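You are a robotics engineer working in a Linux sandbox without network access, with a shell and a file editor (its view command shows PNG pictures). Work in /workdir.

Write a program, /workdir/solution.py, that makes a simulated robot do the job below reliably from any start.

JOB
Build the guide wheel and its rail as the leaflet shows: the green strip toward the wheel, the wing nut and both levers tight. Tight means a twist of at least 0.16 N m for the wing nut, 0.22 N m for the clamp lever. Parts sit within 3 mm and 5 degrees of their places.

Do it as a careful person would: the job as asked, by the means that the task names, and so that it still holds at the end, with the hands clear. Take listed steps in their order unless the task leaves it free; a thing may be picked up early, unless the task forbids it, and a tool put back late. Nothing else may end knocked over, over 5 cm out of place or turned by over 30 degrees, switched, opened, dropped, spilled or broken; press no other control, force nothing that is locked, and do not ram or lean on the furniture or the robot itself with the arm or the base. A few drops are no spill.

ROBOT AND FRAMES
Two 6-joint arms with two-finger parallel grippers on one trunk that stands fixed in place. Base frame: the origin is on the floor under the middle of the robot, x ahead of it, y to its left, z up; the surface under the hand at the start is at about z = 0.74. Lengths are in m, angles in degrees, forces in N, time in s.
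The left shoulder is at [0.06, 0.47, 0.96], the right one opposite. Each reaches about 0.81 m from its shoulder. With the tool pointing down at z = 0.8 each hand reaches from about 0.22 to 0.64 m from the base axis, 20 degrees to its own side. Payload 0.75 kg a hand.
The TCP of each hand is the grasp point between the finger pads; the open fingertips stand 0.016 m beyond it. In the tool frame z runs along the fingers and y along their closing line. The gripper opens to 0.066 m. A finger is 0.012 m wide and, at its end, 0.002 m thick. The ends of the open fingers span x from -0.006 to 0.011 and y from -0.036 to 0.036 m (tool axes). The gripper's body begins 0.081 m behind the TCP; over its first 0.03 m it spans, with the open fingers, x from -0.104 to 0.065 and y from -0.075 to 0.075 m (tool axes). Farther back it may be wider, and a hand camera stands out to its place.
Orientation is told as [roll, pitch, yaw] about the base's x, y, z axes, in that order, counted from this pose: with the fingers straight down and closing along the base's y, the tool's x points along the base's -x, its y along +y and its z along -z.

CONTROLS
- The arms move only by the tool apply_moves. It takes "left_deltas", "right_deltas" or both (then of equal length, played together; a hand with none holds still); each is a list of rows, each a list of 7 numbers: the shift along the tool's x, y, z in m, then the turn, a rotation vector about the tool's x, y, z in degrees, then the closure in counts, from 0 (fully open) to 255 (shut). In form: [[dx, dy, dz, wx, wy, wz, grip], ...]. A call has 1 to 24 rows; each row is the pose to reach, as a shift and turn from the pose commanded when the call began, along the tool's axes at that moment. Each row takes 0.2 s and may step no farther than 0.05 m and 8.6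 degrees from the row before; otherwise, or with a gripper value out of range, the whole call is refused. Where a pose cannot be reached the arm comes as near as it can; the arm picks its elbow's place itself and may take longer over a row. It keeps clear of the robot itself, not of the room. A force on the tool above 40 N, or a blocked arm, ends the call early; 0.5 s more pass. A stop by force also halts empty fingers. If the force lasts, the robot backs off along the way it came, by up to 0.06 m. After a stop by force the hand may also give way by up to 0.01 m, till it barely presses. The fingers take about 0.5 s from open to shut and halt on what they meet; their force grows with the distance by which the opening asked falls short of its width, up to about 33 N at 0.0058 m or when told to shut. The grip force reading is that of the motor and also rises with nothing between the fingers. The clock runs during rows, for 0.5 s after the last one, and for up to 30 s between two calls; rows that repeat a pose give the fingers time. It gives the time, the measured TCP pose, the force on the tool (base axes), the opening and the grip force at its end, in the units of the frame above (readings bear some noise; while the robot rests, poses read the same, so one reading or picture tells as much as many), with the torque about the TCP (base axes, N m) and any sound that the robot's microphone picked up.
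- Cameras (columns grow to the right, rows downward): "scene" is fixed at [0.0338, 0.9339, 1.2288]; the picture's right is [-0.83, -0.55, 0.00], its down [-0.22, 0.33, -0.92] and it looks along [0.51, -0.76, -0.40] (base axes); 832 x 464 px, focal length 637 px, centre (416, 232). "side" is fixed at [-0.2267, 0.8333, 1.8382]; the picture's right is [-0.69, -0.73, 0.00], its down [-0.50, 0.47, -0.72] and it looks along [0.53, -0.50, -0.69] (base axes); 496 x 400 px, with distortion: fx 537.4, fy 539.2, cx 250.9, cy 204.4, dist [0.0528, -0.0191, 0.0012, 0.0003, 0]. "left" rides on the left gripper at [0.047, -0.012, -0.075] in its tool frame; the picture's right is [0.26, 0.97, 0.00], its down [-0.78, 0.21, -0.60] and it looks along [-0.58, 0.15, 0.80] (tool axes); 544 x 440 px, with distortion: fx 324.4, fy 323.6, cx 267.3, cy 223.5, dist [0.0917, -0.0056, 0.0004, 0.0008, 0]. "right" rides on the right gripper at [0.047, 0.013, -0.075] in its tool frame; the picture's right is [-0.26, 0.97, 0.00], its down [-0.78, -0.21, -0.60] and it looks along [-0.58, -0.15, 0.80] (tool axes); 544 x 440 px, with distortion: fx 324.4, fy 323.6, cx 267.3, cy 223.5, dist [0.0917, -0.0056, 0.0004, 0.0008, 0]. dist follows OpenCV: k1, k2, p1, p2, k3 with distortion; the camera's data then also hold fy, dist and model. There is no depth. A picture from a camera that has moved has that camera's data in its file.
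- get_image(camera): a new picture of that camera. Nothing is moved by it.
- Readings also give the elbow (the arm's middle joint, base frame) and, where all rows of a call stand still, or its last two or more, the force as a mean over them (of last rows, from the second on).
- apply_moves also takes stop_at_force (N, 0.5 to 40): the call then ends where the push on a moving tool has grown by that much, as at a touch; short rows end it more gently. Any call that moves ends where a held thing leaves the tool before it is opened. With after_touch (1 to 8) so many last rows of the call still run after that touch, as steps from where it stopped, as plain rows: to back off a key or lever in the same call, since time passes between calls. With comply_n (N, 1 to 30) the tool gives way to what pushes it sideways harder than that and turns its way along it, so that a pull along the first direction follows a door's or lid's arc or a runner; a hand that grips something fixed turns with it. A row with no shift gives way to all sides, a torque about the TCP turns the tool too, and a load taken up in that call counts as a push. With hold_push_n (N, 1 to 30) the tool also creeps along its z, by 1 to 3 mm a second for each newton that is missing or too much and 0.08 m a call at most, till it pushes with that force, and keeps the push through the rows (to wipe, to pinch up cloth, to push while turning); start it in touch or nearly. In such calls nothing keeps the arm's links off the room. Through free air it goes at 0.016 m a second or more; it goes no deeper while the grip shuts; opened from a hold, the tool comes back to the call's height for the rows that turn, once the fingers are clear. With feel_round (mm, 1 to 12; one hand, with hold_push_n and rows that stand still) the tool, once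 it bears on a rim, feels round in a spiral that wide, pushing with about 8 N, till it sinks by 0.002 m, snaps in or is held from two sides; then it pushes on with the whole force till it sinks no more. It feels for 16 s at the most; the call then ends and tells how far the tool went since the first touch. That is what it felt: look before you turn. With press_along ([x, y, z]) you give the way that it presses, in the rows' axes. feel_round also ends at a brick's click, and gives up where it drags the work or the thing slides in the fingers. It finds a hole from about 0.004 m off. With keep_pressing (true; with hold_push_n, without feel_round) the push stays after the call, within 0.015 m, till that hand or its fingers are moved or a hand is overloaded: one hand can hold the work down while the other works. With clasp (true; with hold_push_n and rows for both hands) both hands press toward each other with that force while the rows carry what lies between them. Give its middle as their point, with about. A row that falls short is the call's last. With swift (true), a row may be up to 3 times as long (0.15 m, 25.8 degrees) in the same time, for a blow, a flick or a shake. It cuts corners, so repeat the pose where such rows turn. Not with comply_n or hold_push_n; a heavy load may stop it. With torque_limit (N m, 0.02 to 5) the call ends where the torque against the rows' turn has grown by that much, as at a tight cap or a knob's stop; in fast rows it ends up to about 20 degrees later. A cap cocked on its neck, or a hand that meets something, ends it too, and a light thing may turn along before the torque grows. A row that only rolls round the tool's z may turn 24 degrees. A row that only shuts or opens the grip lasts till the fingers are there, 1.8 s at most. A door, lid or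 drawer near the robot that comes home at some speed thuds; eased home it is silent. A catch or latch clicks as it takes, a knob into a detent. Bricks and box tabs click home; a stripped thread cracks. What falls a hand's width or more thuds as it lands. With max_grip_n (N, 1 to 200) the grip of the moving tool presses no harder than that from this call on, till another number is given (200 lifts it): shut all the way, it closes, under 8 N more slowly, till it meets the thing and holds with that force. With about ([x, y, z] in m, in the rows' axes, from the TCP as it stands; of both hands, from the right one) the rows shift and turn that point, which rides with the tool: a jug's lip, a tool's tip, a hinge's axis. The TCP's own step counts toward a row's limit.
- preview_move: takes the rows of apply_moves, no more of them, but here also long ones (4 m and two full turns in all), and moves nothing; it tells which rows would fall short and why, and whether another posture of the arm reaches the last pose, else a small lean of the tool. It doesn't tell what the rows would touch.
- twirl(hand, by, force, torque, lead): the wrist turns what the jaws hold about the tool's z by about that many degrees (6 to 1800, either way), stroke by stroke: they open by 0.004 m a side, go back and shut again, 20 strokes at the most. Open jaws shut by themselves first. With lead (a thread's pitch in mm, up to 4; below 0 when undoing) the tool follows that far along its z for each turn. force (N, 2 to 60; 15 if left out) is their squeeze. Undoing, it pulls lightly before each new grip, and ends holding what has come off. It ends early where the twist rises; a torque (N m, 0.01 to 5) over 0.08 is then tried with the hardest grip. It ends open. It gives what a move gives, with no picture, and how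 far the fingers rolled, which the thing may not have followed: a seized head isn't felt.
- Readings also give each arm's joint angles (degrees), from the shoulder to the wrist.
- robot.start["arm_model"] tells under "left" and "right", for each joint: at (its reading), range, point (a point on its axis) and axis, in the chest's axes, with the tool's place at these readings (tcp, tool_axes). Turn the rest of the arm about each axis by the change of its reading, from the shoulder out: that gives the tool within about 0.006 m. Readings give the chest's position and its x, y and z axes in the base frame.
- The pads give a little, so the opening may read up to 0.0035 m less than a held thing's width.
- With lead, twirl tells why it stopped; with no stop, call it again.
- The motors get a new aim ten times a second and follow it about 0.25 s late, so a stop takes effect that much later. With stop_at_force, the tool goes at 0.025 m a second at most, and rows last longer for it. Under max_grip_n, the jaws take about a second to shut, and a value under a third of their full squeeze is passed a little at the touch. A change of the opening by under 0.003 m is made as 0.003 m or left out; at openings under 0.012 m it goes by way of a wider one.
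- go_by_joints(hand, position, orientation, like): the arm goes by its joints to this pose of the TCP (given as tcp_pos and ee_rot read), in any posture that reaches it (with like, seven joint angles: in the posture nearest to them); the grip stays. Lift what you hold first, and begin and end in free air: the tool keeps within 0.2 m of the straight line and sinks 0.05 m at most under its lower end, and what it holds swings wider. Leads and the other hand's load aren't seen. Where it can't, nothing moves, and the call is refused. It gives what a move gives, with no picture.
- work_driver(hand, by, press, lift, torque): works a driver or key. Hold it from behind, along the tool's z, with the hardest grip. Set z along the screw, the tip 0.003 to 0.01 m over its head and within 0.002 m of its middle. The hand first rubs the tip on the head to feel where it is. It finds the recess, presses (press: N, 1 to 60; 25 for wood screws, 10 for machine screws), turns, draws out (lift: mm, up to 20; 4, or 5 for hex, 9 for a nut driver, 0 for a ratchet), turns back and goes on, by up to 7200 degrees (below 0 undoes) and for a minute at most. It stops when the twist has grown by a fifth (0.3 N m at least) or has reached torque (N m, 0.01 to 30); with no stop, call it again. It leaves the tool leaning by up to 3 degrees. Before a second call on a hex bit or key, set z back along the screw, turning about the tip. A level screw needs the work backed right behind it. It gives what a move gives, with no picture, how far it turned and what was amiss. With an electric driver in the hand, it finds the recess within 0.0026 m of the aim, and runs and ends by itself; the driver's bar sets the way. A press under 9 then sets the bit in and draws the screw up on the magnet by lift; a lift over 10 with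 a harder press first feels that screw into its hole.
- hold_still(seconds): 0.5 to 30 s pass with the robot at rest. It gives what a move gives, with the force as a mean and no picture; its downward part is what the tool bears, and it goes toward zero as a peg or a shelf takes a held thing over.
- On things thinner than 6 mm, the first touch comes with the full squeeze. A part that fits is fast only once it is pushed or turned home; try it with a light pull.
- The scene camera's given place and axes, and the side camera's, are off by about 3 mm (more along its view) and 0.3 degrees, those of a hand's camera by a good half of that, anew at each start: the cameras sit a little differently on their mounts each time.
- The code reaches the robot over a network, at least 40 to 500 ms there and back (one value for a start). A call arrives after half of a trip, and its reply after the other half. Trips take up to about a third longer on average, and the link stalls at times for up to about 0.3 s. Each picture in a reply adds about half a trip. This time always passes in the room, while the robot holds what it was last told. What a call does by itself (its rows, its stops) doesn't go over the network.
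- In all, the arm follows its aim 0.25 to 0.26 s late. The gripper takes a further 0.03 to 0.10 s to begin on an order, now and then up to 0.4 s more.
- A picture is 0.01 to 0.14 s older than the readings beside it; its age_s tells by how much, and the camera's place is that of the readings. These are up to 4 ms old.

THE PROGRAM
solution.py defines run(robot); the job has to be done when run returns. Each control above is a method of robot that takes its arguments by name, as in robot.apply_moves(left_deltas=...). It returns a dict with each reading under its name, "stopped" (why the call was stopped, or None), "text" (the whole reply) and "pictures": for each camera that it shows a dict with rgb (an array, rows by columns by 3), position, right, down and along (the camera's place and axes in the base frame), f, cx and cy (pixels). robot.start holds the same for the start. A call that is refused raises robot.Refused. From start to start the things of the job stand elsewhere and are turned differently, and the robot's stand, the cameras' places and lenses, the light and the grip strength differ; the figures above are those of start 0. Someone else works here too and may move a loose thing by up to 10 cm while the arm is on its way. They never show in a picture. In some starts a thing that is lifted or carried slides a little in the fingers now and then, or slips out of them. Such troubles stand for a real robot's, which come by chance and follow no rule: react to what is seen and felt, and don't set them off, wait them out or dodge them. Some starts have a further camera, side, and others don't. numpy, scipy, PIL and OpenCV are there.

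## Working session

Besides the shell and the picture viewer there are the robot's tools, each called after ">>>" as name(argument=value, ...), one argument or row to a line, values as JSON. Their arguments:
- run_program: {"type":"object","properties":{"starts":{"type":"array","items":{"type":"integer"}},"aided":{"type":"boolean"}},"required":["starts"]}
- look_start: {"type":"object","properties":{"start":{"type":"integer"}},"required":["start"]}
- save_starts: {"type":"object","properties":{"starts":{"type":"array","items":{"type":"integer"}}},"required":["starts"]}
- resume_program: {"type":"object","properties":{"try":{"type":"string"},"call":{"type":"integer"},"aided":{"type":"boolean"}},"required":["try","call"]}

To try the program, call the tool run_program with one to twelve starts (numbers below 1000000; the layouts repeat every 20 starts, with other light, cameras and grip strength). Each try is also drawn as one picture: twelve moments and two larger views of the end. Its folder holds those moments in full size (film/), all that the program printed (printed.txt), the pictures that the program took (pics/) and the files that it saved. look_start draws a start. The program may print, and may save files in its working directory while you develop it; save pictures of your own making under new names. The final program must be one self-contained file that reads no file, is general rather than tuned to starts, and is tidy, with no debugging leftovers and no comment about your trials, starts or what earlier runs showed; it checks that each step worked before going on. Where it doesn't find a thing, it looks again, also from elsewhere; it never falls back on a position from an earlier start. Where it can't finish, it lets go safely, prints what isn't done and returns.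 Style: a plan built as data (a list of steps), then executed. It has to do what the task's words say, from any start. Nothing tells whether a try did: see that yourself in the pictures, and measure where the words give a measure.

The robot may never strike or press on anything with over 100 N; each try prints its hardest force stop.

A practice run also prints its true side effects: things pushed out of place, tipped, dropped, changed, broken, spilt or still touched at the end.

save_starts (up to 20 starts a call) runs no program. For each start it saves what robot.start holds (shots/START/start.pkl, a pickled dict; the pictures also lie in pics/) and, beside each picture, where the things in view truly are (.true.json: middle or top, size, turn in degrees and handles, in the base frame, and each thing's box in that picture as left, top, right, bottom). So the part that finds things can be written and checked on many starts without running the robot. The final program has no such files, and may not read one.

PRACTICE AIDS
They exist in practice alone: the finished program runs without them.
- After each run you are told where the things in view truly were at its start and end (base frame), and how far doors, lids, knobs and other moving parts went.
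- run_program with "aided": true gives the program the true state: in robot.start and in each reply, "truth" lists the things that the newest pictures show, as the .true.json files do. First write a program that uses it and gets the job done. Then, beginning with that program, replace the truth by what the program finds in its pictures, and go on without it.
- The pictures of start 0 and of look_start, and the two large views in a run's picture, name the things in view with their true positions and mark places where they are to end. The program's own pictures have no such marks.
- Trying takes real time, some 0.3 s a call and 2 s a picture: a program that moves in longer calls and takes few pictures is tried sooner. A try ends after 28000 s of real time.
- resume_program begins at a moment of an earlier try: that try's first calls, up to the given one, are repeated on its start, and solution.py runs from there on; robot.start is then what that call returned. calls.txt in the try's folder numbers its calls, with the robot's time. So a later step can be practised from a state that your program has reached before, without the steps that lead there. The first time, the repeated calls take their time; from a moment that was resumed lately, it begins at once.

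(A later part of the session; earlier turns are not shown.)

```bash
cd /workdir; cat src/a_base.py src/b_arm.py
```

```text
"""Builds the guide wheel and its rail with two arms, guided by the hand cameras."""
import contextlib
import functools
import itertools
from collections import namedtuple

import cv2
import numpy as np

MM = 1e-3
DEG = np.pi / 180
UP = np.array([0.0, 0.0, 1.0])
HANDS = ("left", "right")


class Trouble(Exception):
    """A step did not work out."""


class Halt(Trouble):
    """A move was stopped."""


# ---------------------------------------------------------------- poses

def rx(a):
    c, s = np.cos(a), np.sin(a)
    return np.array([[1, 0, 0], [0, c, -s], [0, s, c]])


def ry(a):
    c, s = np.cos(a), np.sin(a)
    return np.array([[c, 0, s], [0, 1, 0], [-s, 0, c]])


def rz(a):
    c, s = np.cos(a), np.sin(a)
    return np.array([[c, -s, 0], [s, c, 0], [0, 0, 1]])


def rot(vector):
    return cv2.Rodrigues(np.array(vector, float))[0]


def rotvec(R):
    v = np.array([R[2, 1] - R[1, 2], R[0, 2] - R[2, 0], R[1, 0] - R[0, 1]]) / 2
    sine, cosine = np.linalg.norm(v), (np.trace(R) - 1) / 2
    if cosine < -0.9:
        return cv2.Rodrigues(np.ascontiguousarray(R))[0].ravel()
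    return v * np.arctan2(sine, cosine) / max(sine, 1e-12)


def pose(p=(0, 0, 0), R=np.eye(3)):
    T = np.eye(4)
    T[:3, :3], T[:3, 3] = R, p
    return T


def inv(T):
    return pose(-T[:3, :3].T @ T[:3, 3], T[:3, :3].T)


def put(T, points):
    return np.asarray(points, float) @ T[:3, :3].T + T[:3, 3]


def moved(T, shift):
    T = np.array(T)
    T[..., :3, 3] += shift
    return T


def raised(T, height):
    return moved(T, UP * height)


def backed(T, distance):
    return T @ pose([0, 0, -distance])


def twisted(T, twist):
    """T turned about its own origin by twist[:3] and shifted by twist[3:], in base axes."""
    return pose(T[:3, 3] + twist[3:], rot(twist[:3]) @ T[:3, :3])


def twist_to(A, B):
    return np.r_[rotvec(B[:3, :3] @ A[:3, :3].T), B[:3, 3] - A[:3, 3]]


def swept(start, twist, count):
    return np.array([twisted(start, twist * (i + 1) / count) for i in range(count)])


def steps_for(twist, step, turn=6 * DEG):
    return int(max(np.linalg.norm(twist[3:]) / step, np.linalg.norm(twist[:3]) / turn)) + 1


def between(start, goal, step, count=None):
    """Poses on the straight way from start to goal: so many, or else in steps no longer than the given one."""
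    twist = twist_to(start, goal)
    return swept(start, twist, count or steps_for(twist, step))


def through(corners, step):
    """Poses on the straight ways from each corner to the next."""
    return np.array([T for a, b in itertools.pairwise(corners) for T in between(a, b, step)])


def nearest(poses, T):
    """Which of the poses is most like T."""
    return int(np.argmin([np.linalg.norm(twist_to(other, T) * [0.1, 0.1, 0.1, 1, 1, 1]) for other in poses]))


def carried(lever):
    """Maps a twist about one point to the same twist about the point that lies lever from it."""
    M = np.eye(6)
    M[3:, :3] = np.cross(np.eye(3), lever).T
    return M


def unit(v):
    v = np.asarray(v, float)
    return v / (np.sqrt(v ** 2 @ np.ones(v.shape[-1]))[..., None] + 1e-12)


def wrap(angle, period=2 * np.pi):
    return (angle + period / 2) % period - period / 2


def yaw_of(T):
    return np.arctan2(T[1, 0], T[0, 0])


def tilt_of(T):
    return np.arccos(np.clip(T[2, 2], -1, 1))


def spread(turn, shift):
    """Covariance of a twist from standard deviations in degrees and millimetres."""
    return np.diag(np.r_[np.ones(3) * turn * DEG, np.ones(3) * shift * MM] ** 2)


# ---------------------------------------------------------------- arm geometry

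TOOL_DOWN = np.diag([-1.0, 1.0, -1.0])
FLANGE = np.array([[0, 0, 1.0], [0, 1, 0], [-1, 0, 0]])
UPPER_ARM, FOREARM, HAND = np.array([0.05955, 0, 0.3]), 0.3, 0.1997
REACH = 0.602
JOINT_LOW = np.array([-172, -101, -80, -172, 4, -172]) * DEG
JOINT_HIGH = np.array([172, 69.8, 85, 172, 123, 172]) * DEG
JAW = 0.066
CAMERA_MOUNT = {"left": pose([0.04715, -0.01246, -0.0753], rot([-0.5447, -0.4193, 1.2642])),
                "right": pose([0.04715, 0.01246, -0.0753], rot([-0.4488, -0.5830, 1.7603]))}


def chain(shoulder, q):
    """Tool pose, joint axes and points on them."""
    R1 = rz(q[0])
    R2 = R1 @ ry(q[1])
    R3 = R2 @ ry(q[2])
    R5 = R3 @ rx(q[3]) @ ry(q[4])
    elbow = shoulder + R2 @ UPPER_ARM
    wrist = elbow + FOREARM * R3[:, 0]
    axes = np.array([UP, R1[:, 1], R1[:, 1], R3[:, 0], R5[:, 1], R5[:, 0]])
    points = np.array([shoulder, shoulder, elbow, wrist, wrist, wrist])
    return pose(wrist + HAND * R5[:, 0], R5 @ rx(q[5]) @ FLANGE), axes, points


def jacobian(axes, points, at):
    return np.vstack([axes.T, np.cross(axes, at - points).T])


def postures(shoulder, T, reach=REACH):
    """Joint angles, elbow up and wrist bent forward, for one tool pose or many; not a number if out of reach."""
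    x, y, z = np.moveaxis(T[..., :3, 3] - HAND * T[..., :3, 2] - shoulder, -1, 0)
    out, upper = np.hypot(x, y), np.linalg.norm(UPPER_ARM)
    span = np.hypot(out, z)
    span = np.where((span > 0.12) & (span < reach), span, np.nan)
    rise = np.arctan2(z, out) + np.arccos((upper ** 2 + span ** 2 - FOREARM ** 2) / (2 * upper * span))
    q0, q1 = np.arctan2(y, x), np.pi / 2 - rise - np.arctan2(UPPER_ARM[0], UPPER_ARM[2])
    dip = np.arctan2(upper * np.sin(rise) - z, out - upper * np.cos(rise))
    along = np.stack([np.cos(q0) * np.cos(dip), np.sin(q0) * np.cos(dip), -np.sin(dip)], -1)
    across = np.stack([-np.sin(q0), np.cos(q0), 0 * q0], -1)
    M = np.stack([along, across, np.cross(along, across)], -2) @ T[..., :3, :3] @ FLANGE.T
    q3, q4 = np.arctan2(M[..., 1, 0], -M[..., 2, 0]), np.arccos(np.clip(M[..., 0, 0], -1, 1))
    return np.stack([q0, q1, dip - q1, q3, q4, np.arctan2(M[..., 0, 1], M[..., 0, 2])], -1)


def weight_arms(axes, points, T):
    """Lever arms that the weights of upper arm, forearm and hand have about each joint."""
    down = np.cross(axes, UP)
    return np.c_[(down @ (points[2] - points[1])) * [1, 1, 0, 0, 0, 0],
                 (down @ (points[3] - points[2])) * [1, 1, 1, 0, 0, 0],
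                 down @ (T[:3, 3] - points[3])]


def euler(R):
    M = R @ TOOL_DOWN
    return np.array([np.arctan2(M[2, 1], M[2, 2]), -np.arcsin(np.clip(M[2, 0], -1, 1)), np.arctan2(M[1, 0], M[0, 0])])


def leaning(azimuth, lean):
    """Tool axes with the fingers closing level and pointing lean away from straight down, toward azimuth."""
    return rz(azimuth) @ ry(-lean) @ TOOL_DOWN
from a_base import *  # DEV


# ---------------------------------------------------------------- moving the arms

# Joint servos: degrees of sag per metre of lever arm, at rest, per N m of load, and their friction band.
SAG = np.array([[0, 0, 0], [-2.6, -2.3, -1.35], [0, -2.0, -0.45], [0, 0, -3.0], [0, 0, -1.05], [0, 0, 0]]) * DEG
SAG_AT_REST = np.array([0, 0.15, 0.12, 0, 0, 0]) * DEG
SOFTNESS = np.array([0.22, 0.35, 0.3, 1.4, 0.8, 1.0]) * DEG
BAND = np.array([0.1, 0.08, 0.3, 0.15, 0.22, 0.15]) * DEG
BAND_UNDER_LOAD = np.array([0, 1.27, 0.3, 0, 0, 0]) * DEG
STRETCHED, STRETCHED_PER_LOAD, INCH = -28 * DEG, 2.5 * DEG, 2.5 * DEG
RISING, SINKING = -1, 1
PACE = np.array([2.2, 2.2, 3, 6, 5, 6]) * DEG
# What is unknown about an arm: joint zeros, flex under its own weight, and how its camera sits.
UNKNOWN = np.r_[[3 * DEG] * 6, [0.6 * DEG] * 4, [0.2 * DEG] * 3, [1.7 * MM] * 3]


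def stairs(a, b):
    """Legs from joint readings a to b in which shoulder and elbow never go opposite ways."""
    top = np.r_[a[0], np.minimum(a, b)[1:3], a[3:]]
    if (a - top).max() < 0.3 * DEG:
        return [(b, SINKING)]
    return [(b, RISING)] if (b - top)[1:3].max() < 0.3 * DEG else [(top, RISING), (b, SINKING)]


class Arm:
    """One arm: its readings, its calibration, and commands that allow for sag and friction."""

    def __init__(self, rig, side):
        self.rig, self.side = rig, side
        self.sign = 1 if side == "left" else -1
        start = rig.robot.start
        self.shoulder = np.add(start["chest position"], start["arm_model"][side]["point"][1])
        self.errors = np.zeros(len(UNKNOWN))
        self.way = np.zeros(6)
        self.trim = np.zeros(3)
        self.load = 0.0
        self.closure = 0
        self.grasp = self.thing = self.held = None
        self.read(start)
        self.aim = self.q.copy()
        self.command = chain(self.shoulder, self.q)[0]

    def read(self, reply):
        """Takes the readings in; the joint angles are refined with the finer pose readings."""
        side, flip = self.side, -self.sign
        a = np.radians(reply[side + "_joint angles"])
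        coarse = np.array([flip * a[0], a[1], a[3] - np.pi / 2, flip * a[4], a[5], flip * a[6]])
        roll, pitch, yaw = np.radians(reply[side + "_ee_rot"])
        told = pose(reply[side + "_tcp_pos"], rz(yaw) @ ry(pitch) @ rx(roll) @ TOOL_DOWN)
        T, axes, points = chain(self.shoulder, coarse)
        weight = np.r_[[1 / 8e-4] * 3, [1e4] * 6, [1 / 6e-4] * 6]
        elbow = jacobian(axes, points, points[2])[3:] * [1, 1, 0, 0, 0, 0]
        A = np.vstack([jacobian(axes, points, T[:3, 3]), elbow, np.eye(6)])
        b = np.r_[twist_to(T, told), reply[side + "_elbow"] - points[2], np.zeros(6)]
        self.q = coarse + np.linalg.lstsq(A * weight[:, None], b * weight, rcond=None)[0]
        self.opening = reply[side + "_grip_width"]
        self.force, self.torque = np.array(reply[side + "_force"]), np.array(reply[side + "_torque"])

    def error_terms(self, q):
        """Maps the first ten unknowns to joint errors."""
        T, axes, points = chain(self.shoulder, q)
        arms = weight_arms(axes, points, T).sum(1)
        return np.c_[np.eye(6), np.diag(arms)[:, 1:5]]

    def true_joints(self, q):
        return q + self.error_terms(q) @ self.errors[:10]

    def tool_at(self, q):
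        return chain(self.shoulder, self.true_joints(q))[0]

    @property
    def tool(self):
        return self.tool_at(self.q)

    @property
    def holding(self):
        return self.thing is not None and self.opening > 0.4 * self.grasp.width

    @property
    def mount(self):
        return twisted(CAMERA_MOUNT[self.side], self.errors[10:])

    def camera_at(self, q):
        """Camera pose at joint readings q, and how it changes with the unknowns."""
        T, axes, points = chain(self.shoulder, self.true_joints(q))
        camera = T @ self.mount
        by_joints = jacobian(axes, points, camera[:3, 3])
        return camera, np.c_[by_joints @ self.error_terms(q), np.kron(np.eye(2), T[:3, :3])], by_joints

    def joints_for(self, T):
        q = postures(self.shoulder, T, REACH + 3 * MM)
        if np.isfinite(q).all():
            q = q - self.error_terms(q) @ self.errors[:10]
            if np.maximum(q - JOINT_HIGH, JOINT_LOW - q).max() < 1.5 * DEG:
                return np.minimum(q, JOINT_HIGH)
        raise Trouble(f"the {self.side} arm cannot reach a pose")

    def lead(self, q, way):
        """The pose to command so that joints that travel the given way come to rest at q."""
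        T, axes, points = chain(self.shoulder, q)
        arms = weight_arms(axes, points, T)
        borne = self.load * jacobian(axes, points, T[:3, 3])[5]
        band = BAND + BAND_UNDER_LOAD * np.abs(arms.sum(1))
        return q + (SAG * arms).sum(1) + SAG_AT_REST + SOFTNESS * borne + band * way

    @property
    def stretched(self):
        """The elbow angle beyond which the friction of the joints may read as a force that stops the arm."""
        return STRETCHED + STRETCHED_PER_LOAD * self.load

    def misled(self, halt):
        return "force on the tool" in str(halt) and self.q[2] < self.stretched

    def order(self, q, way):
        """Sends joints that travel the given way to readings q, and tells why they were stopped, if they were."""
        self.way, self.trim = way, np.zeros(3)
        c = self.lead(q, way)
        T, flip = chain(self.shoulder, c)[0], -self.sign
        like = np.degrees([flip * c[0], c[1], 0, c[2] + np.pi / 2, flip * c[3], c[4], flip * c[5]])
        stopped = self.rig.call("go_by_joints", hand=self.side, position=T[:3, 3].tolist(),
                                orientation=np.degrees(euler(T[:3, :3])).tolist(), like=like.tolist())["stopped"]
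        self.aim, self.command = (self.q.copy(), chain(self.shoulder, self.q)[0]) if stopped else (q.copy(), T)
        return stopped

    def relax(self):
        """Stays where the arm has got to, pressing on nothing."""
        self.order(self.q, np.zeros(6))

    def leg(self, q, sense=None):
        way = np.sign(q - self.q)
        way[1:3] = sense or way[1:3]
        if stopped := self.order(q, way):
            self.relax()
            raise Halt(stopped)

    def climb(self, goal):
        """Goes by the joints; where the arm is stretched by stairs, on which the friction of two joints cancels."""
        start = self.aim
        share = (self.stretched - start[2]) / (goal[2] - start[2] + 1e-9)
        corners = [start, start + share * (goal - start), goal] if 0.1 < share < 0.9 else [start, goal]
        for a, b in itertools.pairwise(corners):
            for q, sense in stairs(a, b) if a[2] + b[2] < 2 * self.stretched else [(b, None)]:
                if sense and (self.way[1:3] != sense).any():
                    self.leg(self.aim, sense)
                self.leg(q, sense)

    def inch(self, goal):
        for q in np.linspace(self.aim, goal, int(np.abs(goal - self.aim)[1:3].max() / INCH) + 2)[1:]:
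            self.climb(q)

    def go(self, goal):
        """Goes to joint readings through free air."""
        try:
            self.climb(goal)
        except Halt as halt:
            if not self.misled(halt):
                raise
            self.inch(goal)

    def line(self, goal, step=20 * MM, count=None):
        """Poses on the straight way from the last aim to goal."""
        return between(self.tool_at(self.aim), goal, step, count)

    def commands(self, poses):
        """What to command for the tool to pass through poses."""
        path = [self.joints_for(T) for T in poses]
        out, last = [], self.q if len(path) == 1 else self.aim
        for q in path:
            travel = q - last
            self.way = np.where(np.abs(travel) > 0.02 * DEG, np.sign(travel), self.way)
            out.append(moved(chain(self.shoulder, self.lead(q, self.way))[0], self.trim))
            last = q
        self.aim = path[-1].copy()
        return out

    def rows(self, commands):
        base, self.command = inv(self.command), commands[-1]
        steps = [base @ T for T in commands]
        return [[*T[:3, 3].tolist(), *np.degrees(rotvec(T[:3, :3])).tolist(), self.closure] for T in steps]

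    def play(self, poses):
        self.rig.play({self: poses})

    def slide(self, goal, step=20 * MM):
        self.play(self.line(goal, step))

    def glide(self, poses):
        """Passes along closely spaced poses, with all joints at a gentle pace."""
        effort = np.cumsum(np.linalg.norm(np.diff(postures(self.shoulder, poses), axis=0) / PACE, axis=1))
        self.play([poses[0], *poses[1:][np.diff(np.floor(effort), prepend=0) > 0], poses[-1]])

    def roll(self, angle, step=22 * DEG):
        """Turns the last joint alone."""
        self.aim[5] += angle
        count = int(abs(angle) / step) + 1
        self.rig.move({self: [self.command @ pose(R=rz(angle * (i + 1) / count)) for i in range(count)]})

    def push(self, point, direction):
        """The force with which a point of the tool presses along a direction, judged by how far it trails its aim."""
        T, axes, points = chain(self.shoulder, self.q)
        levers = direction @ jacobian(axes, points, put(T, point))[3:]
        return levers @ (self.aim - self.q) / (levers ** 2 @ SOFTNESS)

    def allow_for(self, goal, point):
        """Allows from now on for what a point of the tool has missed its goal by."""
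        self.trim = self.trim + 0.7 * np.clip(put(goal, point) - put(self.tool, point), -5 * MM, 5 * MM)

    def creep(self, goal, point, step=4 * MM):
        self.slide(goal, step)
        self.allow_for(goal, point)

    def settle(self, goal, point, tolerance):
        for _ in range(6):
            self.creep(goal, point)
            if np.linalg.norm(put(goal, point) - put(self.tool, point)) < tolerance:
                return True
        return False

    def feel_round(self):
        """Presses down lightly and seeks the hole under a held part."""
        self.rig.call("apply_moves", **{self.side + "_deltas": self.rows([self.command] * 3)}, hold_push_n=3,
                      feel_round=4, press_along=(-self.command[2, :3]).tolist())
        self.relax()

    def jaws(self, opening):
        self.closure = int(round(255 * np.clip(1 - opening / JAW, 0, 1)))
        self.rig.move({self: [self.command] * 3})


class Rig:
    """The robot's controls, with both arms kept up to date."""

    def __init__(self, robot):
        self.robot = robot
        self.arms = {side: Arm(self, side) for side in HANDS}

    def call(self, control, **arguments):
        try:
            reply = getattr(self.robot, control)(**arguments)
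        except self.robot.Refused as refusal:
            raise Trouble(f"{control} was refused: {refusal}") from None
        if "left_tcp_pos" in reply:
            for arm in self.arms.values():
                arm.read(reply)
        return reply

    def move(self, commands):
        """Commands one or both tools to a few poses each; if they are stopped, they stay where they have got to."""
        rows = {arm.side + "_deltas": arm.rows(commands[arm]) for arm in commands}
        if stopped := self.call("apply_moves", **rows)["stopped"]:
            for arm in commands:
                arm.relax()
            raise Halt(stopped)

    def send(self, paths):
        """Takes the tools of one or both arms through equally many poses, in rows as short as they have to be."""
        legs = {arm: list(itertools.pairwise([arm.command, *arm.commands(path)])) for arm, path in paths.items()}
        counts = np.max([[steps_for(twist_to(a, b), 48 * MM, 8.4 * DEG) for a, b in legs[arm]] for arm in legs], 0)
        commands = {arm: [T for (a, b), count in zip(legs[arm], counts) for T in between(a, b, 0, count)] for arm in legs}
        for first in range(0, counts.sum(), 24):
            self.move({arm: commands[arm][first:first + 24] for arm in commands})

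    def play(self, paths):
        """Like send, but inches past a stop that friction may have caused."""
        try:
            self.send(paths)
        except Halt as halt:
            if not (misled := [arm for arm in paths if arm.misled(halt)]):
                raise
            path = paths[misled[0]]
            done = min(nearest(path, misled[0].tool) + 2, len(path))
            for arm in paths:
                arm.inch(arm.joints_for(paths[arm][done - 1]))
            if done < len(path):
                self.play({arm: paths[arm][done:] for arm in paths})
```

```bash
cd /workdir; cat src/g_planner.py src/h_cell.py src/m_job.py
```

```text
from f_room import *  # DEV


# ---------------------------------------------------------------- choosing grasps

PAD = np.array([3, 0, 6]) * MM
Grasp = namedtuple("Grasp", "hold width opening loose cost family")
Move = namedtuple("Move", "arm grasp goal")


def pinch(height, azimuth, lean, aside=0):
    """The tool's pose in a part's frame, with the middle of the pads at a height (mm) on its axis or beside it."""
    R = leaning(azimuth * DEG, lean * DEG)
    return pose(UP * height * MM + R @ ([0, aside * MM, 0] - PAD), R)


def grasps(width, heights, leans, best, azimuths=None, aside=(0,), play=(26, 12), frame=np.eye(4), toll=0,
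           lenience=15, slack=10, fits=True):
    """Pinches of a part, the first heights and plays being the better; those that fit it alike share a family."""
    return [Grasp(frame @ pinch(height, azimuth, lean, offset), width * MM, min((width + room) * MM, JAW),
                  (width + slack) * MM, toll + 0.6 * i ** 2 + 1.2 * j + ((lean - best) / lenience) ** 2,
                  fits and (height, lean, offset, azimuths and azimuth))
            for i, height in enumerate(heights) for j, room in enumerate(play) for lean in leans
            for offset in aside for azimuth in azimuths or range(0, 360, 10)]


def by_the_tips(pinches):
    """Pinches that reach as far as can be, with no more than the fingertips on the part."""
    return [grasp._replace(hold=backed(grasp.hold, 6 * MM), cost=grasp.cost + 4, family=False) for grasp in pinches]


def either_way(pinches):
    """Pinches, and the same with the hand turned half round."""
    return pinches + [grasp._replace(hold=grasp.hold @ pose(PAD, rz(np.pi)) @ pose(-PAD)) for grasp in pinches]


def round_grasps(width, heights, best, **more):
    return grasps(width, heights, range(15, 56, 5), best, **more) + by_the_tips(grasps(width, heights[:1], [56], 56, **more))


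ENDWAYS = (-20, -10, 0, 10, 20, 160, 170, 180, 190, 200)
GRASPS = {
    "bush": round_grasps(31.7, [14, 16], 30),
    "disc": round_grasps(32, [38, 45], 25),
    "tyre": round_grasps(18.4, [30, 33], 35, aside=(-44.6, 44.6), play=[18], toll=-2, slack=6),
    "hub": round_grasps(51.8, [38], 25, play=[14]),
    "bearing": round_grasps(31.4, [20], 25),
    "spacer": round_grasps(23.8, [13.5], 25),
    "nut": round_grasps(24, [13.5], 20, azimuths=ENDWAYS)
    + grasps(47.2, [25], range(0, 51, 10), 10, (90, 270), play=[18], toll=1, fits=False)
    + either_way(grasps(46.5, [17], range(30, 151, 10), 60, (-68, -90, -112), play=[18], toll=3, lenience=60, fits=False))
    + [grasp for x in (-18, 18) for grasp in grasps(6, [23], range(0, 51, 10), 10, ENDWAYS, play=[14],
                                                    frame=pose([x * MM, 0, 0]), toll=2, fits=False)],
    "sleeve": round_grasps(32.7, [28, 38], 25),
    "rail": grasps(35, [14], range(0, 51, 10), 10, (0, 180), frame=pose([0, 4.3 * MM, 0]), fits=False),
    "lever": grasps(31.6, [10], range(45, 61, 5), 50, (-90, 90), play=[18])
    + [grasp for side, rise, skew in itertools.product((1, -1), (0, 4, 7), (0, -10, 10, -20, 20))
       for grasp in either_way(grasps(31.5, [-6, -2, 4], range(35, 146, 10), 85, [-90 * side], lenience=30,
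                                      play=[room + abs(skew) / 5 for room in (24, 11, 7)],
                                      frame=pose([0, side * rise * MM, 16 * MM], ry(skew * DEG)), fits=False,
                                      toll=rise / 4 + abs(skew) / 8))]
    + [grasp for side, out, skew in itertools.product((1, -1), (30, 42, 54), range(-30, 31, 10))
       for grasp in grasps(9, [5, 9], range(0, 56, 5), 10, (skew, skew + 180), toll=out / 5 - 4 + abs(skew) / 10,
                           play=[room + abs(skew) / 4 for room in (20, 8)], fits=False,
                           frame=pose(np.array([out, 0, 38.5]) * MM, rx(-side * np.pi / 2)))],
}
WEIGHTS = {"disc": 5.0, "tyre": 2.0, "hub": 1.0, "sleeve": 1.0, "rail": 3.3}
THREADED = ("nut", "lever")
SWING = 30 * DEG
HOVER, LIFT = 22 * MM, 30 * MM
DETOUR = 2.5
EASY_LIFT = 2.6
SPOT_ROWS = np.r_[-48:-24:6, -24:24:4, 24:49:6] / 100


def approach(tool):
    """The poses by which the open hand comes to a grasp; it looks from the first."""
    return [backed(raised(tool, 14 * MM), 60 * MM), raised(tool, 14 * MM), tool]


def strain(q, load):
    """How awkward postures are: stretched out, with a straight wrist, twisted far or near a joint's end."""
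    beyond = np.maximum(q - JOINT_HIGH, JOINT_LOW - q).max(-1) / DEG
    _, _, elbow, twist, bend, roll = np.moveaxis(q / DEG, -1, 0)
    cost = ((np.minimum(elbow + 55 - 4.5 * load, 0) / 11) ** 2 + (np.minimum(bend - 28, 0) / 14) ** 2
            + 0.6 * (twist / 90) ** 2 + 0.3 * (roll / 120) ** 2 + (np.maximum(beyond + 8, 0) / 4) ** 2)
    return np.where(beyond < 0, cost, np.inf)


def follow(arm, poses, load=0, stride=50 * DEG):
    """The strain of passing through poses, for one run of poses or many side by side."""
    q = postures(arm.shoulder, np.array(poses)) - arm.errors[:6]
    smooth = (np.abs(np.diff(q, axis=0)) < stride).all((0, -1))
    return np.where(smooth, strain(q, load).max(0), np.inf)


def cheapest(options, extra, bound=np.inf):
    """The least total cost and its option, of (cost, option) pairs whose extra cost is worked out on demand."""
    best = (bound, None)
    for cost, option in sorted(options, key=lambda pair: pair[0]):
        if cost >= best[0]:
            break
        total = cost + extra(option)
        if total < best[0]:
            best = total, option
    return best


class Planner:
    """Finds an arm, a grasp and, where need be, a stop on the bench that get a part to its place."""

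    def __init__(self, room, arms, thing, gone=(), ahead=()):
        self.room, self.thing, self.load = room, thing, WEIGHTS.get(thing.kind, 0)
        self.others = room.contents(thing, *gone) + list(ahead)
        self.solids = Solids(self.others)
        self.arms, self.grasps = list(arms.values()), GRASPS[thing.kind]
        self.holds = np.array([grasp.hold for grasp in self.grasps])
        self.tolls = np.array([grasp.cost for grasp in self.grasps])
        self.far_ends = {}

    def crowding(self, arm, poses, opening, solids):
        """The cost of passing close to things with the hand; what lies under it may be closer."""
        skin, least = hand_skin(arm.side, opening), np.inf
        for tool in poses:
            least = min(least, self.room.clearance(skin, raised(tool, 3 * MM), solids, 6 * MM))
            if least < 0:
                return np.inf
        return (max(6 * MM - least, 0) / (2 * MM)) ** 2 + 10 * max(2 - least / MM, 0)

    def grazing(self, corners, opening):
        """The cost of sweeping the fingers past the posts."""
        points = np.array([put(inv(tool) @ self.room.plate, POST_CORES) for tool in through(corners, 8 * MM)])
        return (max(11 * MM - finger_distance(points, opening).min(), 0) / (2 * MM)) ** 2

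    def with_strain(self, T, costs):
        """Costs by arm and grasp, with the strain of grasping the part at pose T added."""
        axes = T[2, :3] @ self.holds[:, :3, :3]
        costs = np.where((axes[:, 2] < -0.45) & (np.abs(axes[:, 1]) < 0.25), costs + 10 * axes[:, 1] ** 2, np.inf)
        for row, arm in zip(costs, self.arms):
            hopeful = np.isfinite(row)
            row[hopeful] += follow(arm, approach(T @ self.holds[hopeful]), self.load)
            row += (max(self.load * np.linalg.norm((T[:3, 3] - arm.shoulder)[:2]) - EASY_LIFT, 0) / 0.15) ** 2
        return costs

    def with_crowding(self, T, costs, bound=np.inf, wanted=1):
        """Costs by arm and grasp, with crowding at pose T added, for as many of the cheapest as are wanted."""
        totals, solids = np.full(costs.shape, np.inf), Solids([(self.thing.shape, T), *self.others])
        for i in zip(*np.unravel_index(np.argsort(costs, axis=None), costs.shape)):
            if costs[i] >= bound or (totals <= costs[i] + 0.2).sum() >= wanted:
                break
            arm, grasp = self.arms[i[0]], self.grasps[i[1]]
            poses = approach(T @ grasp.hold)[::-1]
            totals[i] = costs[i] + self.crowding(arm, poses, grasp.opening, solids)
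            if totals[i] < bound:
                totals[i] += self.grazing(poses, grasp.opening)
        return totals

    def choice(self, costs, goal=None):
        """The least of the costs, and the move that goes with it."""
        i, j = np.unravel_index(costs.argmin(), costs.shape)
        return costs[i, j], Move(self.arms[i], self.grasps[j], goal) if costs[i, j] < np.inf else None

    def fitting(self, arm, place, grasp):
        """Cost and seated pose of the best way down a post."""
        goals = np.array([self.room.seated(place) @ pose(R=rz(a * DEG)) for a in range(0, 360, 10)])
        tools, tip = goals @ grasp.hold, POSTS[place.post][2] - place.seat
        swing = [raised(goals @ pose(R=rz(-turn)) @ grasp.hold, tip - 5 * MM) for turn in np.linspace(0, SWING, 4)]
        down = swing if place.kind in THREADED else [tools]
        poses = np.array([raised(tools, tip + HOVER), *down, *approach(down[-1])[1::-1]])
        cost, i = cheapest(zip(follow(arm, poses, self.load) * (2 if place.kind in THREADED else 1), range(len(goals))),
                           lambda i: self.crowding(arm, poses[1:, i], grasp.loose, self.solids))
        return cost, None if i is None else goals[i]

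    def onward(self, T, place):
        """Costs of going from pose T straight to a place, by arm and grasp, but for the crowding at T."""
        if place not in self.far_ends:
            families = {grasp.family: grasp for grasp in self.grasps if grasp.family}
            ends = [{family: self.fitting(arm, place, grasp)[0] for family, grasp in families.items()}
                    for arm in self.arms]
            self.far_ends[place] = np.array([[end.get(grasp.family, np.inf) for grasp in self.grasps] for end in ends])
        return self.with_strain(T, self.tolls + self.far_ends[place])

    def takings(self, wanted=1):
        """Costs of the easiest ways to take the part as it lies."""
        T = self.thing.pose
        return self.with_crowding(T, self.with_strain(T, np.tile(self.tolls, (len(self.arms), 1))), wanted=wanted)

    def spots(self, *rests):
        """Poses on the bench where the part has room all round, lying as it does or in one of the given ways."""
        thing, R = self.thing, self.thing.pose[:3, :3]
        for rest in [R, *(rest for rest in rests if rest[2] @ R[2] < 0.9)]:
            resting = raised(thing.resting(rest), self.room.plate[2, 3])
            turns = range(0, 360, 30 if thing.kind in THREADED or tilt_of(resting) > 0.5 else 60)
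            for x, y, turn in itertools.product((-0.135, -0.11, -0.04, 0.05), SPOT_ROWS, turns):
                T = pose([*put(self.room.plate, [x, y, 0])[:2], 0], rz(turn * DEG)) @ resting
                points = put(T, thing.skin[::3])
                if (self.room.on_bench(points, -0.026 if thing.kind == "disc" else 0.02)
                        and self.solids.gap(np.vstack([points, points + UP * LIFT]), enough=0.02) >= 0.02):
                    yield T

    def staging(self, goals, onward=None, bound=np.inf):
        """The best move that lays the part at one of the goals, counting the costs of going on from there."""
        takings, best, options = self.takings(300), (bound, None), []
        for T in goals:
            later = onward(T) if onward else np.zeros(1)
            if later.min() < bound:
                there = self.with_strain(T, takings)
                options.append((there.min() + later.min(), len(options), T, there, later))
        for tried, (rough, _, T, there, later) in enumerate(sorted(options)):
            if rough >= best[0] - 0.1 * tried:
                break
            later = self.with_crowding(T, later, best[0] - there.min()).min() if onward else 0
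            if later < best[0]:
                cost, move = self.choice(self.with_crowding(T, there, best[0] - later), T)
                best = min(best, (cost + later, move), key=lambda pair: pair[0])
        return best if best[1] else (np.inf, None)

    def next_move(self, place):
        """A move straight to the place, or else one that leaves the part better placed on the bench."""
        best = self.choice(self.with_crowding(self.thing.pose, self.onward(self.thing.pose, place)))
        if best[0] > DETOUR + 1:
            cost, move = self.staging(self.spots(RESTS[place.kind][0]), lambda T: self.onward(T, place), best[0] - DETOUR)
            best = (cost + DETOUR, move) if move else best
        return best
from g_planner import *  # DEV


# ---------------------------------------------------------------- moving about the bench

PARK = np.array([0.3, 0.45, 1.0])
PASSING = 20 * MM
SWEEP = np.array([0.7, 0.7, 0.5, 0.2, 0.25, 0.1])
SHOULDER = np.eye(6)[1]
SHRUGS = sorted(itertools.product(np.array([0, 7, 15, 28]) * DEG, repeat=2), key=sum)
RISES = sorted(itertools.product(np.array([0, 25, 50, 90, 140]) * MM, repeat=2), key=sum)


def bearing(arm, point):
    return np.arctan2(*(point - arm.shoulder)[1::-1])


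def low_ways(start, goal):
    """Closely spaced poses on ways from start to goal, turning either way round; the lowest ways come first."""
    for first, last in RISES:
        a, b = raised(start, first), raised(goal, last)
        twist = twist_to(a, b)
        for turn in [twist[:3], twist[:3] - 2 * np.pi * unit(twist[:3])][:1 + (abs(twist[2]) > np.pi / 2)]:
            way = swept(a, np.r_[turn, twist[3:]], steps_for(np.r_[turn, twist[3:]], 3 * MM, DEG))
            share = np.arange(1, len(way) + 1) / len(way)
            way[:, 2, 3] -= max(twist[5], 0) * (share - share ** 2)
            yield np.array([*between(start, a, 3 * MM), *way, *between(b, goal, 3 * MM)])


class Cell:
    """The robot at its bench: it moves the arms clear of things, and looks."""

    def __init__(self, robot):
        self.rig = Rig(robot)
        self.arms = self.rig.arms
        self.scene = Shot(robot.start["pictures"]["scene"])
        self.in_work = self.bound_for = None
        self.begin(plate_guess(self.scene)[1])

    def begin(self, plate):
        """Starts afresh from a rough pose of the plate."""
        self.room = Room(plate, leaflet_guess(self.scene, plate)[1])
        self.calibration = Calibration(self.arms, plate)

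    def nearest_arm(self, point):
        return min(self.arms.values(), key=lambda arm: np.linalg.norm(point - arm.shoulder))

    def look(self, arm):
        self.rig.call("hold_still", seconds=0.5)
        shot = Shot(self.rig.call("get_image", camera=arm.side)["pictures"][arm.side], arm.camera_at(arm.q)[0])
        shot.hide_fingers(arm.tool, arm.opening)
        return shot

    def leeway(self, arm, tools):
        """By how much the hand and its load clear things, beyond what is asked, on a way through tool poses."""
        points, margins = hand_skin(arm.side, arm.opening)
        if arm.thing:
            carried_points = put(arm.held, arm.thing.skin)
            points, margins = np.vstack([points, carried_points]), np.r_[margins, 0 * carried_points[:, 0]]
        solids = Solids(self.room.contents(arm.thing))
        gaps = np.array([self.room.clearance((points, margins), T, solids, PASSING) for T in tools])
        gone = np.r_[0, np.cumsum(np.linalg.norm(np.diff(np.array(tools)[:, :3, 3], axis=0), axis=1))]
        asked = np.minimum(PASSING, np.minimum(gaps[0] + 0.2 * gone, gaps[-1] + 0.2 * (gone[-1] - gone)))
        return (gaps - asked).min() + 2 * MM

    def travel(self, arm, goal):
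        """Goes to a tool pose by the joints, with the shoulder raised on the way as far as it takes."""
        def shortfall(way):
            return max(-self.leeway(arm, [arm.tool_at(q) for a, b in itertools.pairwise(way) for q in
                                          np.linspace(a, b, int(np.linalg.norm(SWEEP * (b - a)) / 0.02) + 2)]), 0)

        end = arm.joints_for(goal)
        ways = [(0, [arm.aim, arm.aim - first * SHOULDER, end - last * SHOULDER, end]) for first, last in SHRUGS]
        if (way := cheapest(ways, shortfall, 0.8 * PASSING)[1]) is None:
            raise Trouble(f"the {arm.side} arm has no free way")
        for a, b in itertools.pairwise(way):
            for q in np.linspace(a, b, int(np.ceil(np.abs(b - a).max() / (75 * DEG))) + 1)[1:]:
                arm.go(q)

    def carry(self, arm, goal):
        """Takes a held part to a tool pose slowly, level and low; by the joints only if there is no such way."""
        start = arm.tool_at(arm.aim)
        bearable = max(follow(arm, [T], arm.load) for T in (start, goal)) + 3
        for way in low_ways(start, goal):
            if follow(arm, way, arm.load, 6 * DEG) < bearable and self.leeway(arm, [*way[::5], goal]) >= 0:
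                return arm.glide(way)
        self.travel(arm, goal)

    def park(self, arm):
        place = pose(PARK * [1, arm.sign, 1], TOOL_DOWN)
        if np.abs(twist_to(arm.tool, place)[3:]).max() > 0.05:
            self.travel(arm, place)

    def call_up(self, arm, goal):
        """Sends one arm to a tool pose, with the other one out of its way."""
        for other in self.arms.values():
            if other is not arm:
                self.park(other)
        self.travel(arm, goal)
from l_screws import *  # DEV


# ---------------------------------------------------------------- the job

ATTEMPTS = 6


class Fitter(ScrewFitter):
    """Does the steps of the job, and gets things back in order when one goes wrong."""

    def put_down(self, arm):
        """Lays a held part on a free spot, or else where it was taken; lets go of one that its thread holds."""
        try:
            self.lift(arm)
        except Halt:
            return self.release(arm)
        planner, arm.grasp = Planner(self.room, self.arms, arm.thing), arm.grasp._replace(hold=inv(arm.held))
        ways = [(approach(T @ arm.grasp.hold), T) for T in planner.spots(*RESTS[arm.thing.kind])]
        way = cheapest([(follow(arm, way[0], arm.load), way) for way in ways],
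                       lambda way: planner.crowding(arm, way[0], arm.grasp.loose, planner.solids))[1]
        self.lay(arm, way[1] if way else arm.thing.pose)

    def free_hands(self):
        """Gets the empty hands away from the work, and puts down what is held."""
        for arm in self.arms.values():
            if arm.grasp and not arm.holding:
                self.release(arm)
            elif arm.closure and not arm.grasp:
                arm.slide(backed(arm.tool, 30 * MM), 10 * MM)
                arm.jaws(JAW)
        holders = [arm for arm in self.arms.values() if arm.holding]
        if holders and holders[0].grasp.family == "end":
            self.take_rail_back(holders)
        elif holders:
            self.put_down(holders[0])

    def find_on_post(self, thing, place):
        """Looks for a part that was let go of at its place; it counts as fitted if it is seen on its seat."""
        if thing.kind == "rail":
            for arm in self.arms.values():
                self.park(arm)
                self.face(arm, self.room.over(arm.side, RAIL.seat), 0.2, 20, lowest=0)
                self.check_rail(thing, [arm])
        else:
            arm = self.nearest_arm(self.room.over(place.post, 0))
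            tip = POSTS[place.post][2] - place.seat
            self.face(arm, self.room.over(place.post, place.seat + 20 * MM), 0.22, 20, lowest=0)
            off = self.check_post(arm, thing, place, [tip - 5 * MM] if thing.kind in THREADED else np.arange(0, tip, 5 * MM))
            if off > HOME and thing.kind not in THREADED:
                return self.room.gain(thing)
        self.room.gain(thing)
        thing.place = place

    def recover(self):
        """Frees the hands, and finds out where the part in work has got to."""
        self.free_hands()
        thing = self.in_work
        if thing and not thing.place:
            self.room.lose(thing)
            if self.bound_for:
                with contextlib.suppress(Trouble):
                    return self.find_on_post(thing, self.bound_for)
            self.relocate(thing)
        elif self.room.missing and self.room.things:
            self.survey()

    def attempt(self, step):
        """Tries a step till it has worked, and tells whether it has."""
        for tried in range(ATTEMPTS):
            try:
                if tried:
                    self.recover()
                step.action(self, *step.places)
                return True
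            except (Trouble, ValueError, cv2.error) as trouble:
                print(f"{step.title}: {trouble}")
                self.note_trouble(step, trouble)  # DEV
        return False

    def stand_clear(self):
        self.free_hands()
        for arm in self.arms.values():
            self.park(arm)


Step = namedtuple("Step", "title action places", defaults=[()])
PLAN = [
    Step("calibrate the arms on the base plate", Fitter.calibrate),
    Step("find the parts", Fitter.survey),
    Step("put the bush on the axle", Fitter.thread, WHEEL[:1]),
    Step("make way for the wheel", Fitter.clear_way, [*WHEEL[1:], NUT]),
    *[Step(f"put the {place.kind} on the axle", Fitter.thread, [place]) for place in WHEEL[1:]],
    Step("start the wing nut on the axle", Fitter.start_thread, [NUT]),
    Step("tighten the wing nut", Fitter.turn_nut, [NUT]),
    Step("make way for the rail", Fitter.clear_way, [*SLEEVES, RAIL]),
    *[Step(f"put a sleeve on the {place.post} stud", Fitter.thread, [place]) for place in SLEEVES],
    Step("put the rail on the studs", Fitter.fit_rail, [RAIL]),
    *[Step(f"{verb} the {place.post} lever", action, [place])
      for place in LEVERS for verb, action in (("start", Fitter.start_thread), ("tighten", Fitter.turn_lever))],
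    Step("take the hands away", Fitter.stand_clear),
]


def run(robot):
    fitter = Fitter(robot)
    for number, step in enumerate(PLAN):
        if not fitter.attempt(step):
            fitter.attempt(PLAN[-1])
            print("Not done:", "; ".join(step.title for step in PLAN[number:-1]))
            return
    print("The guide wheel and its rail are built.")
```

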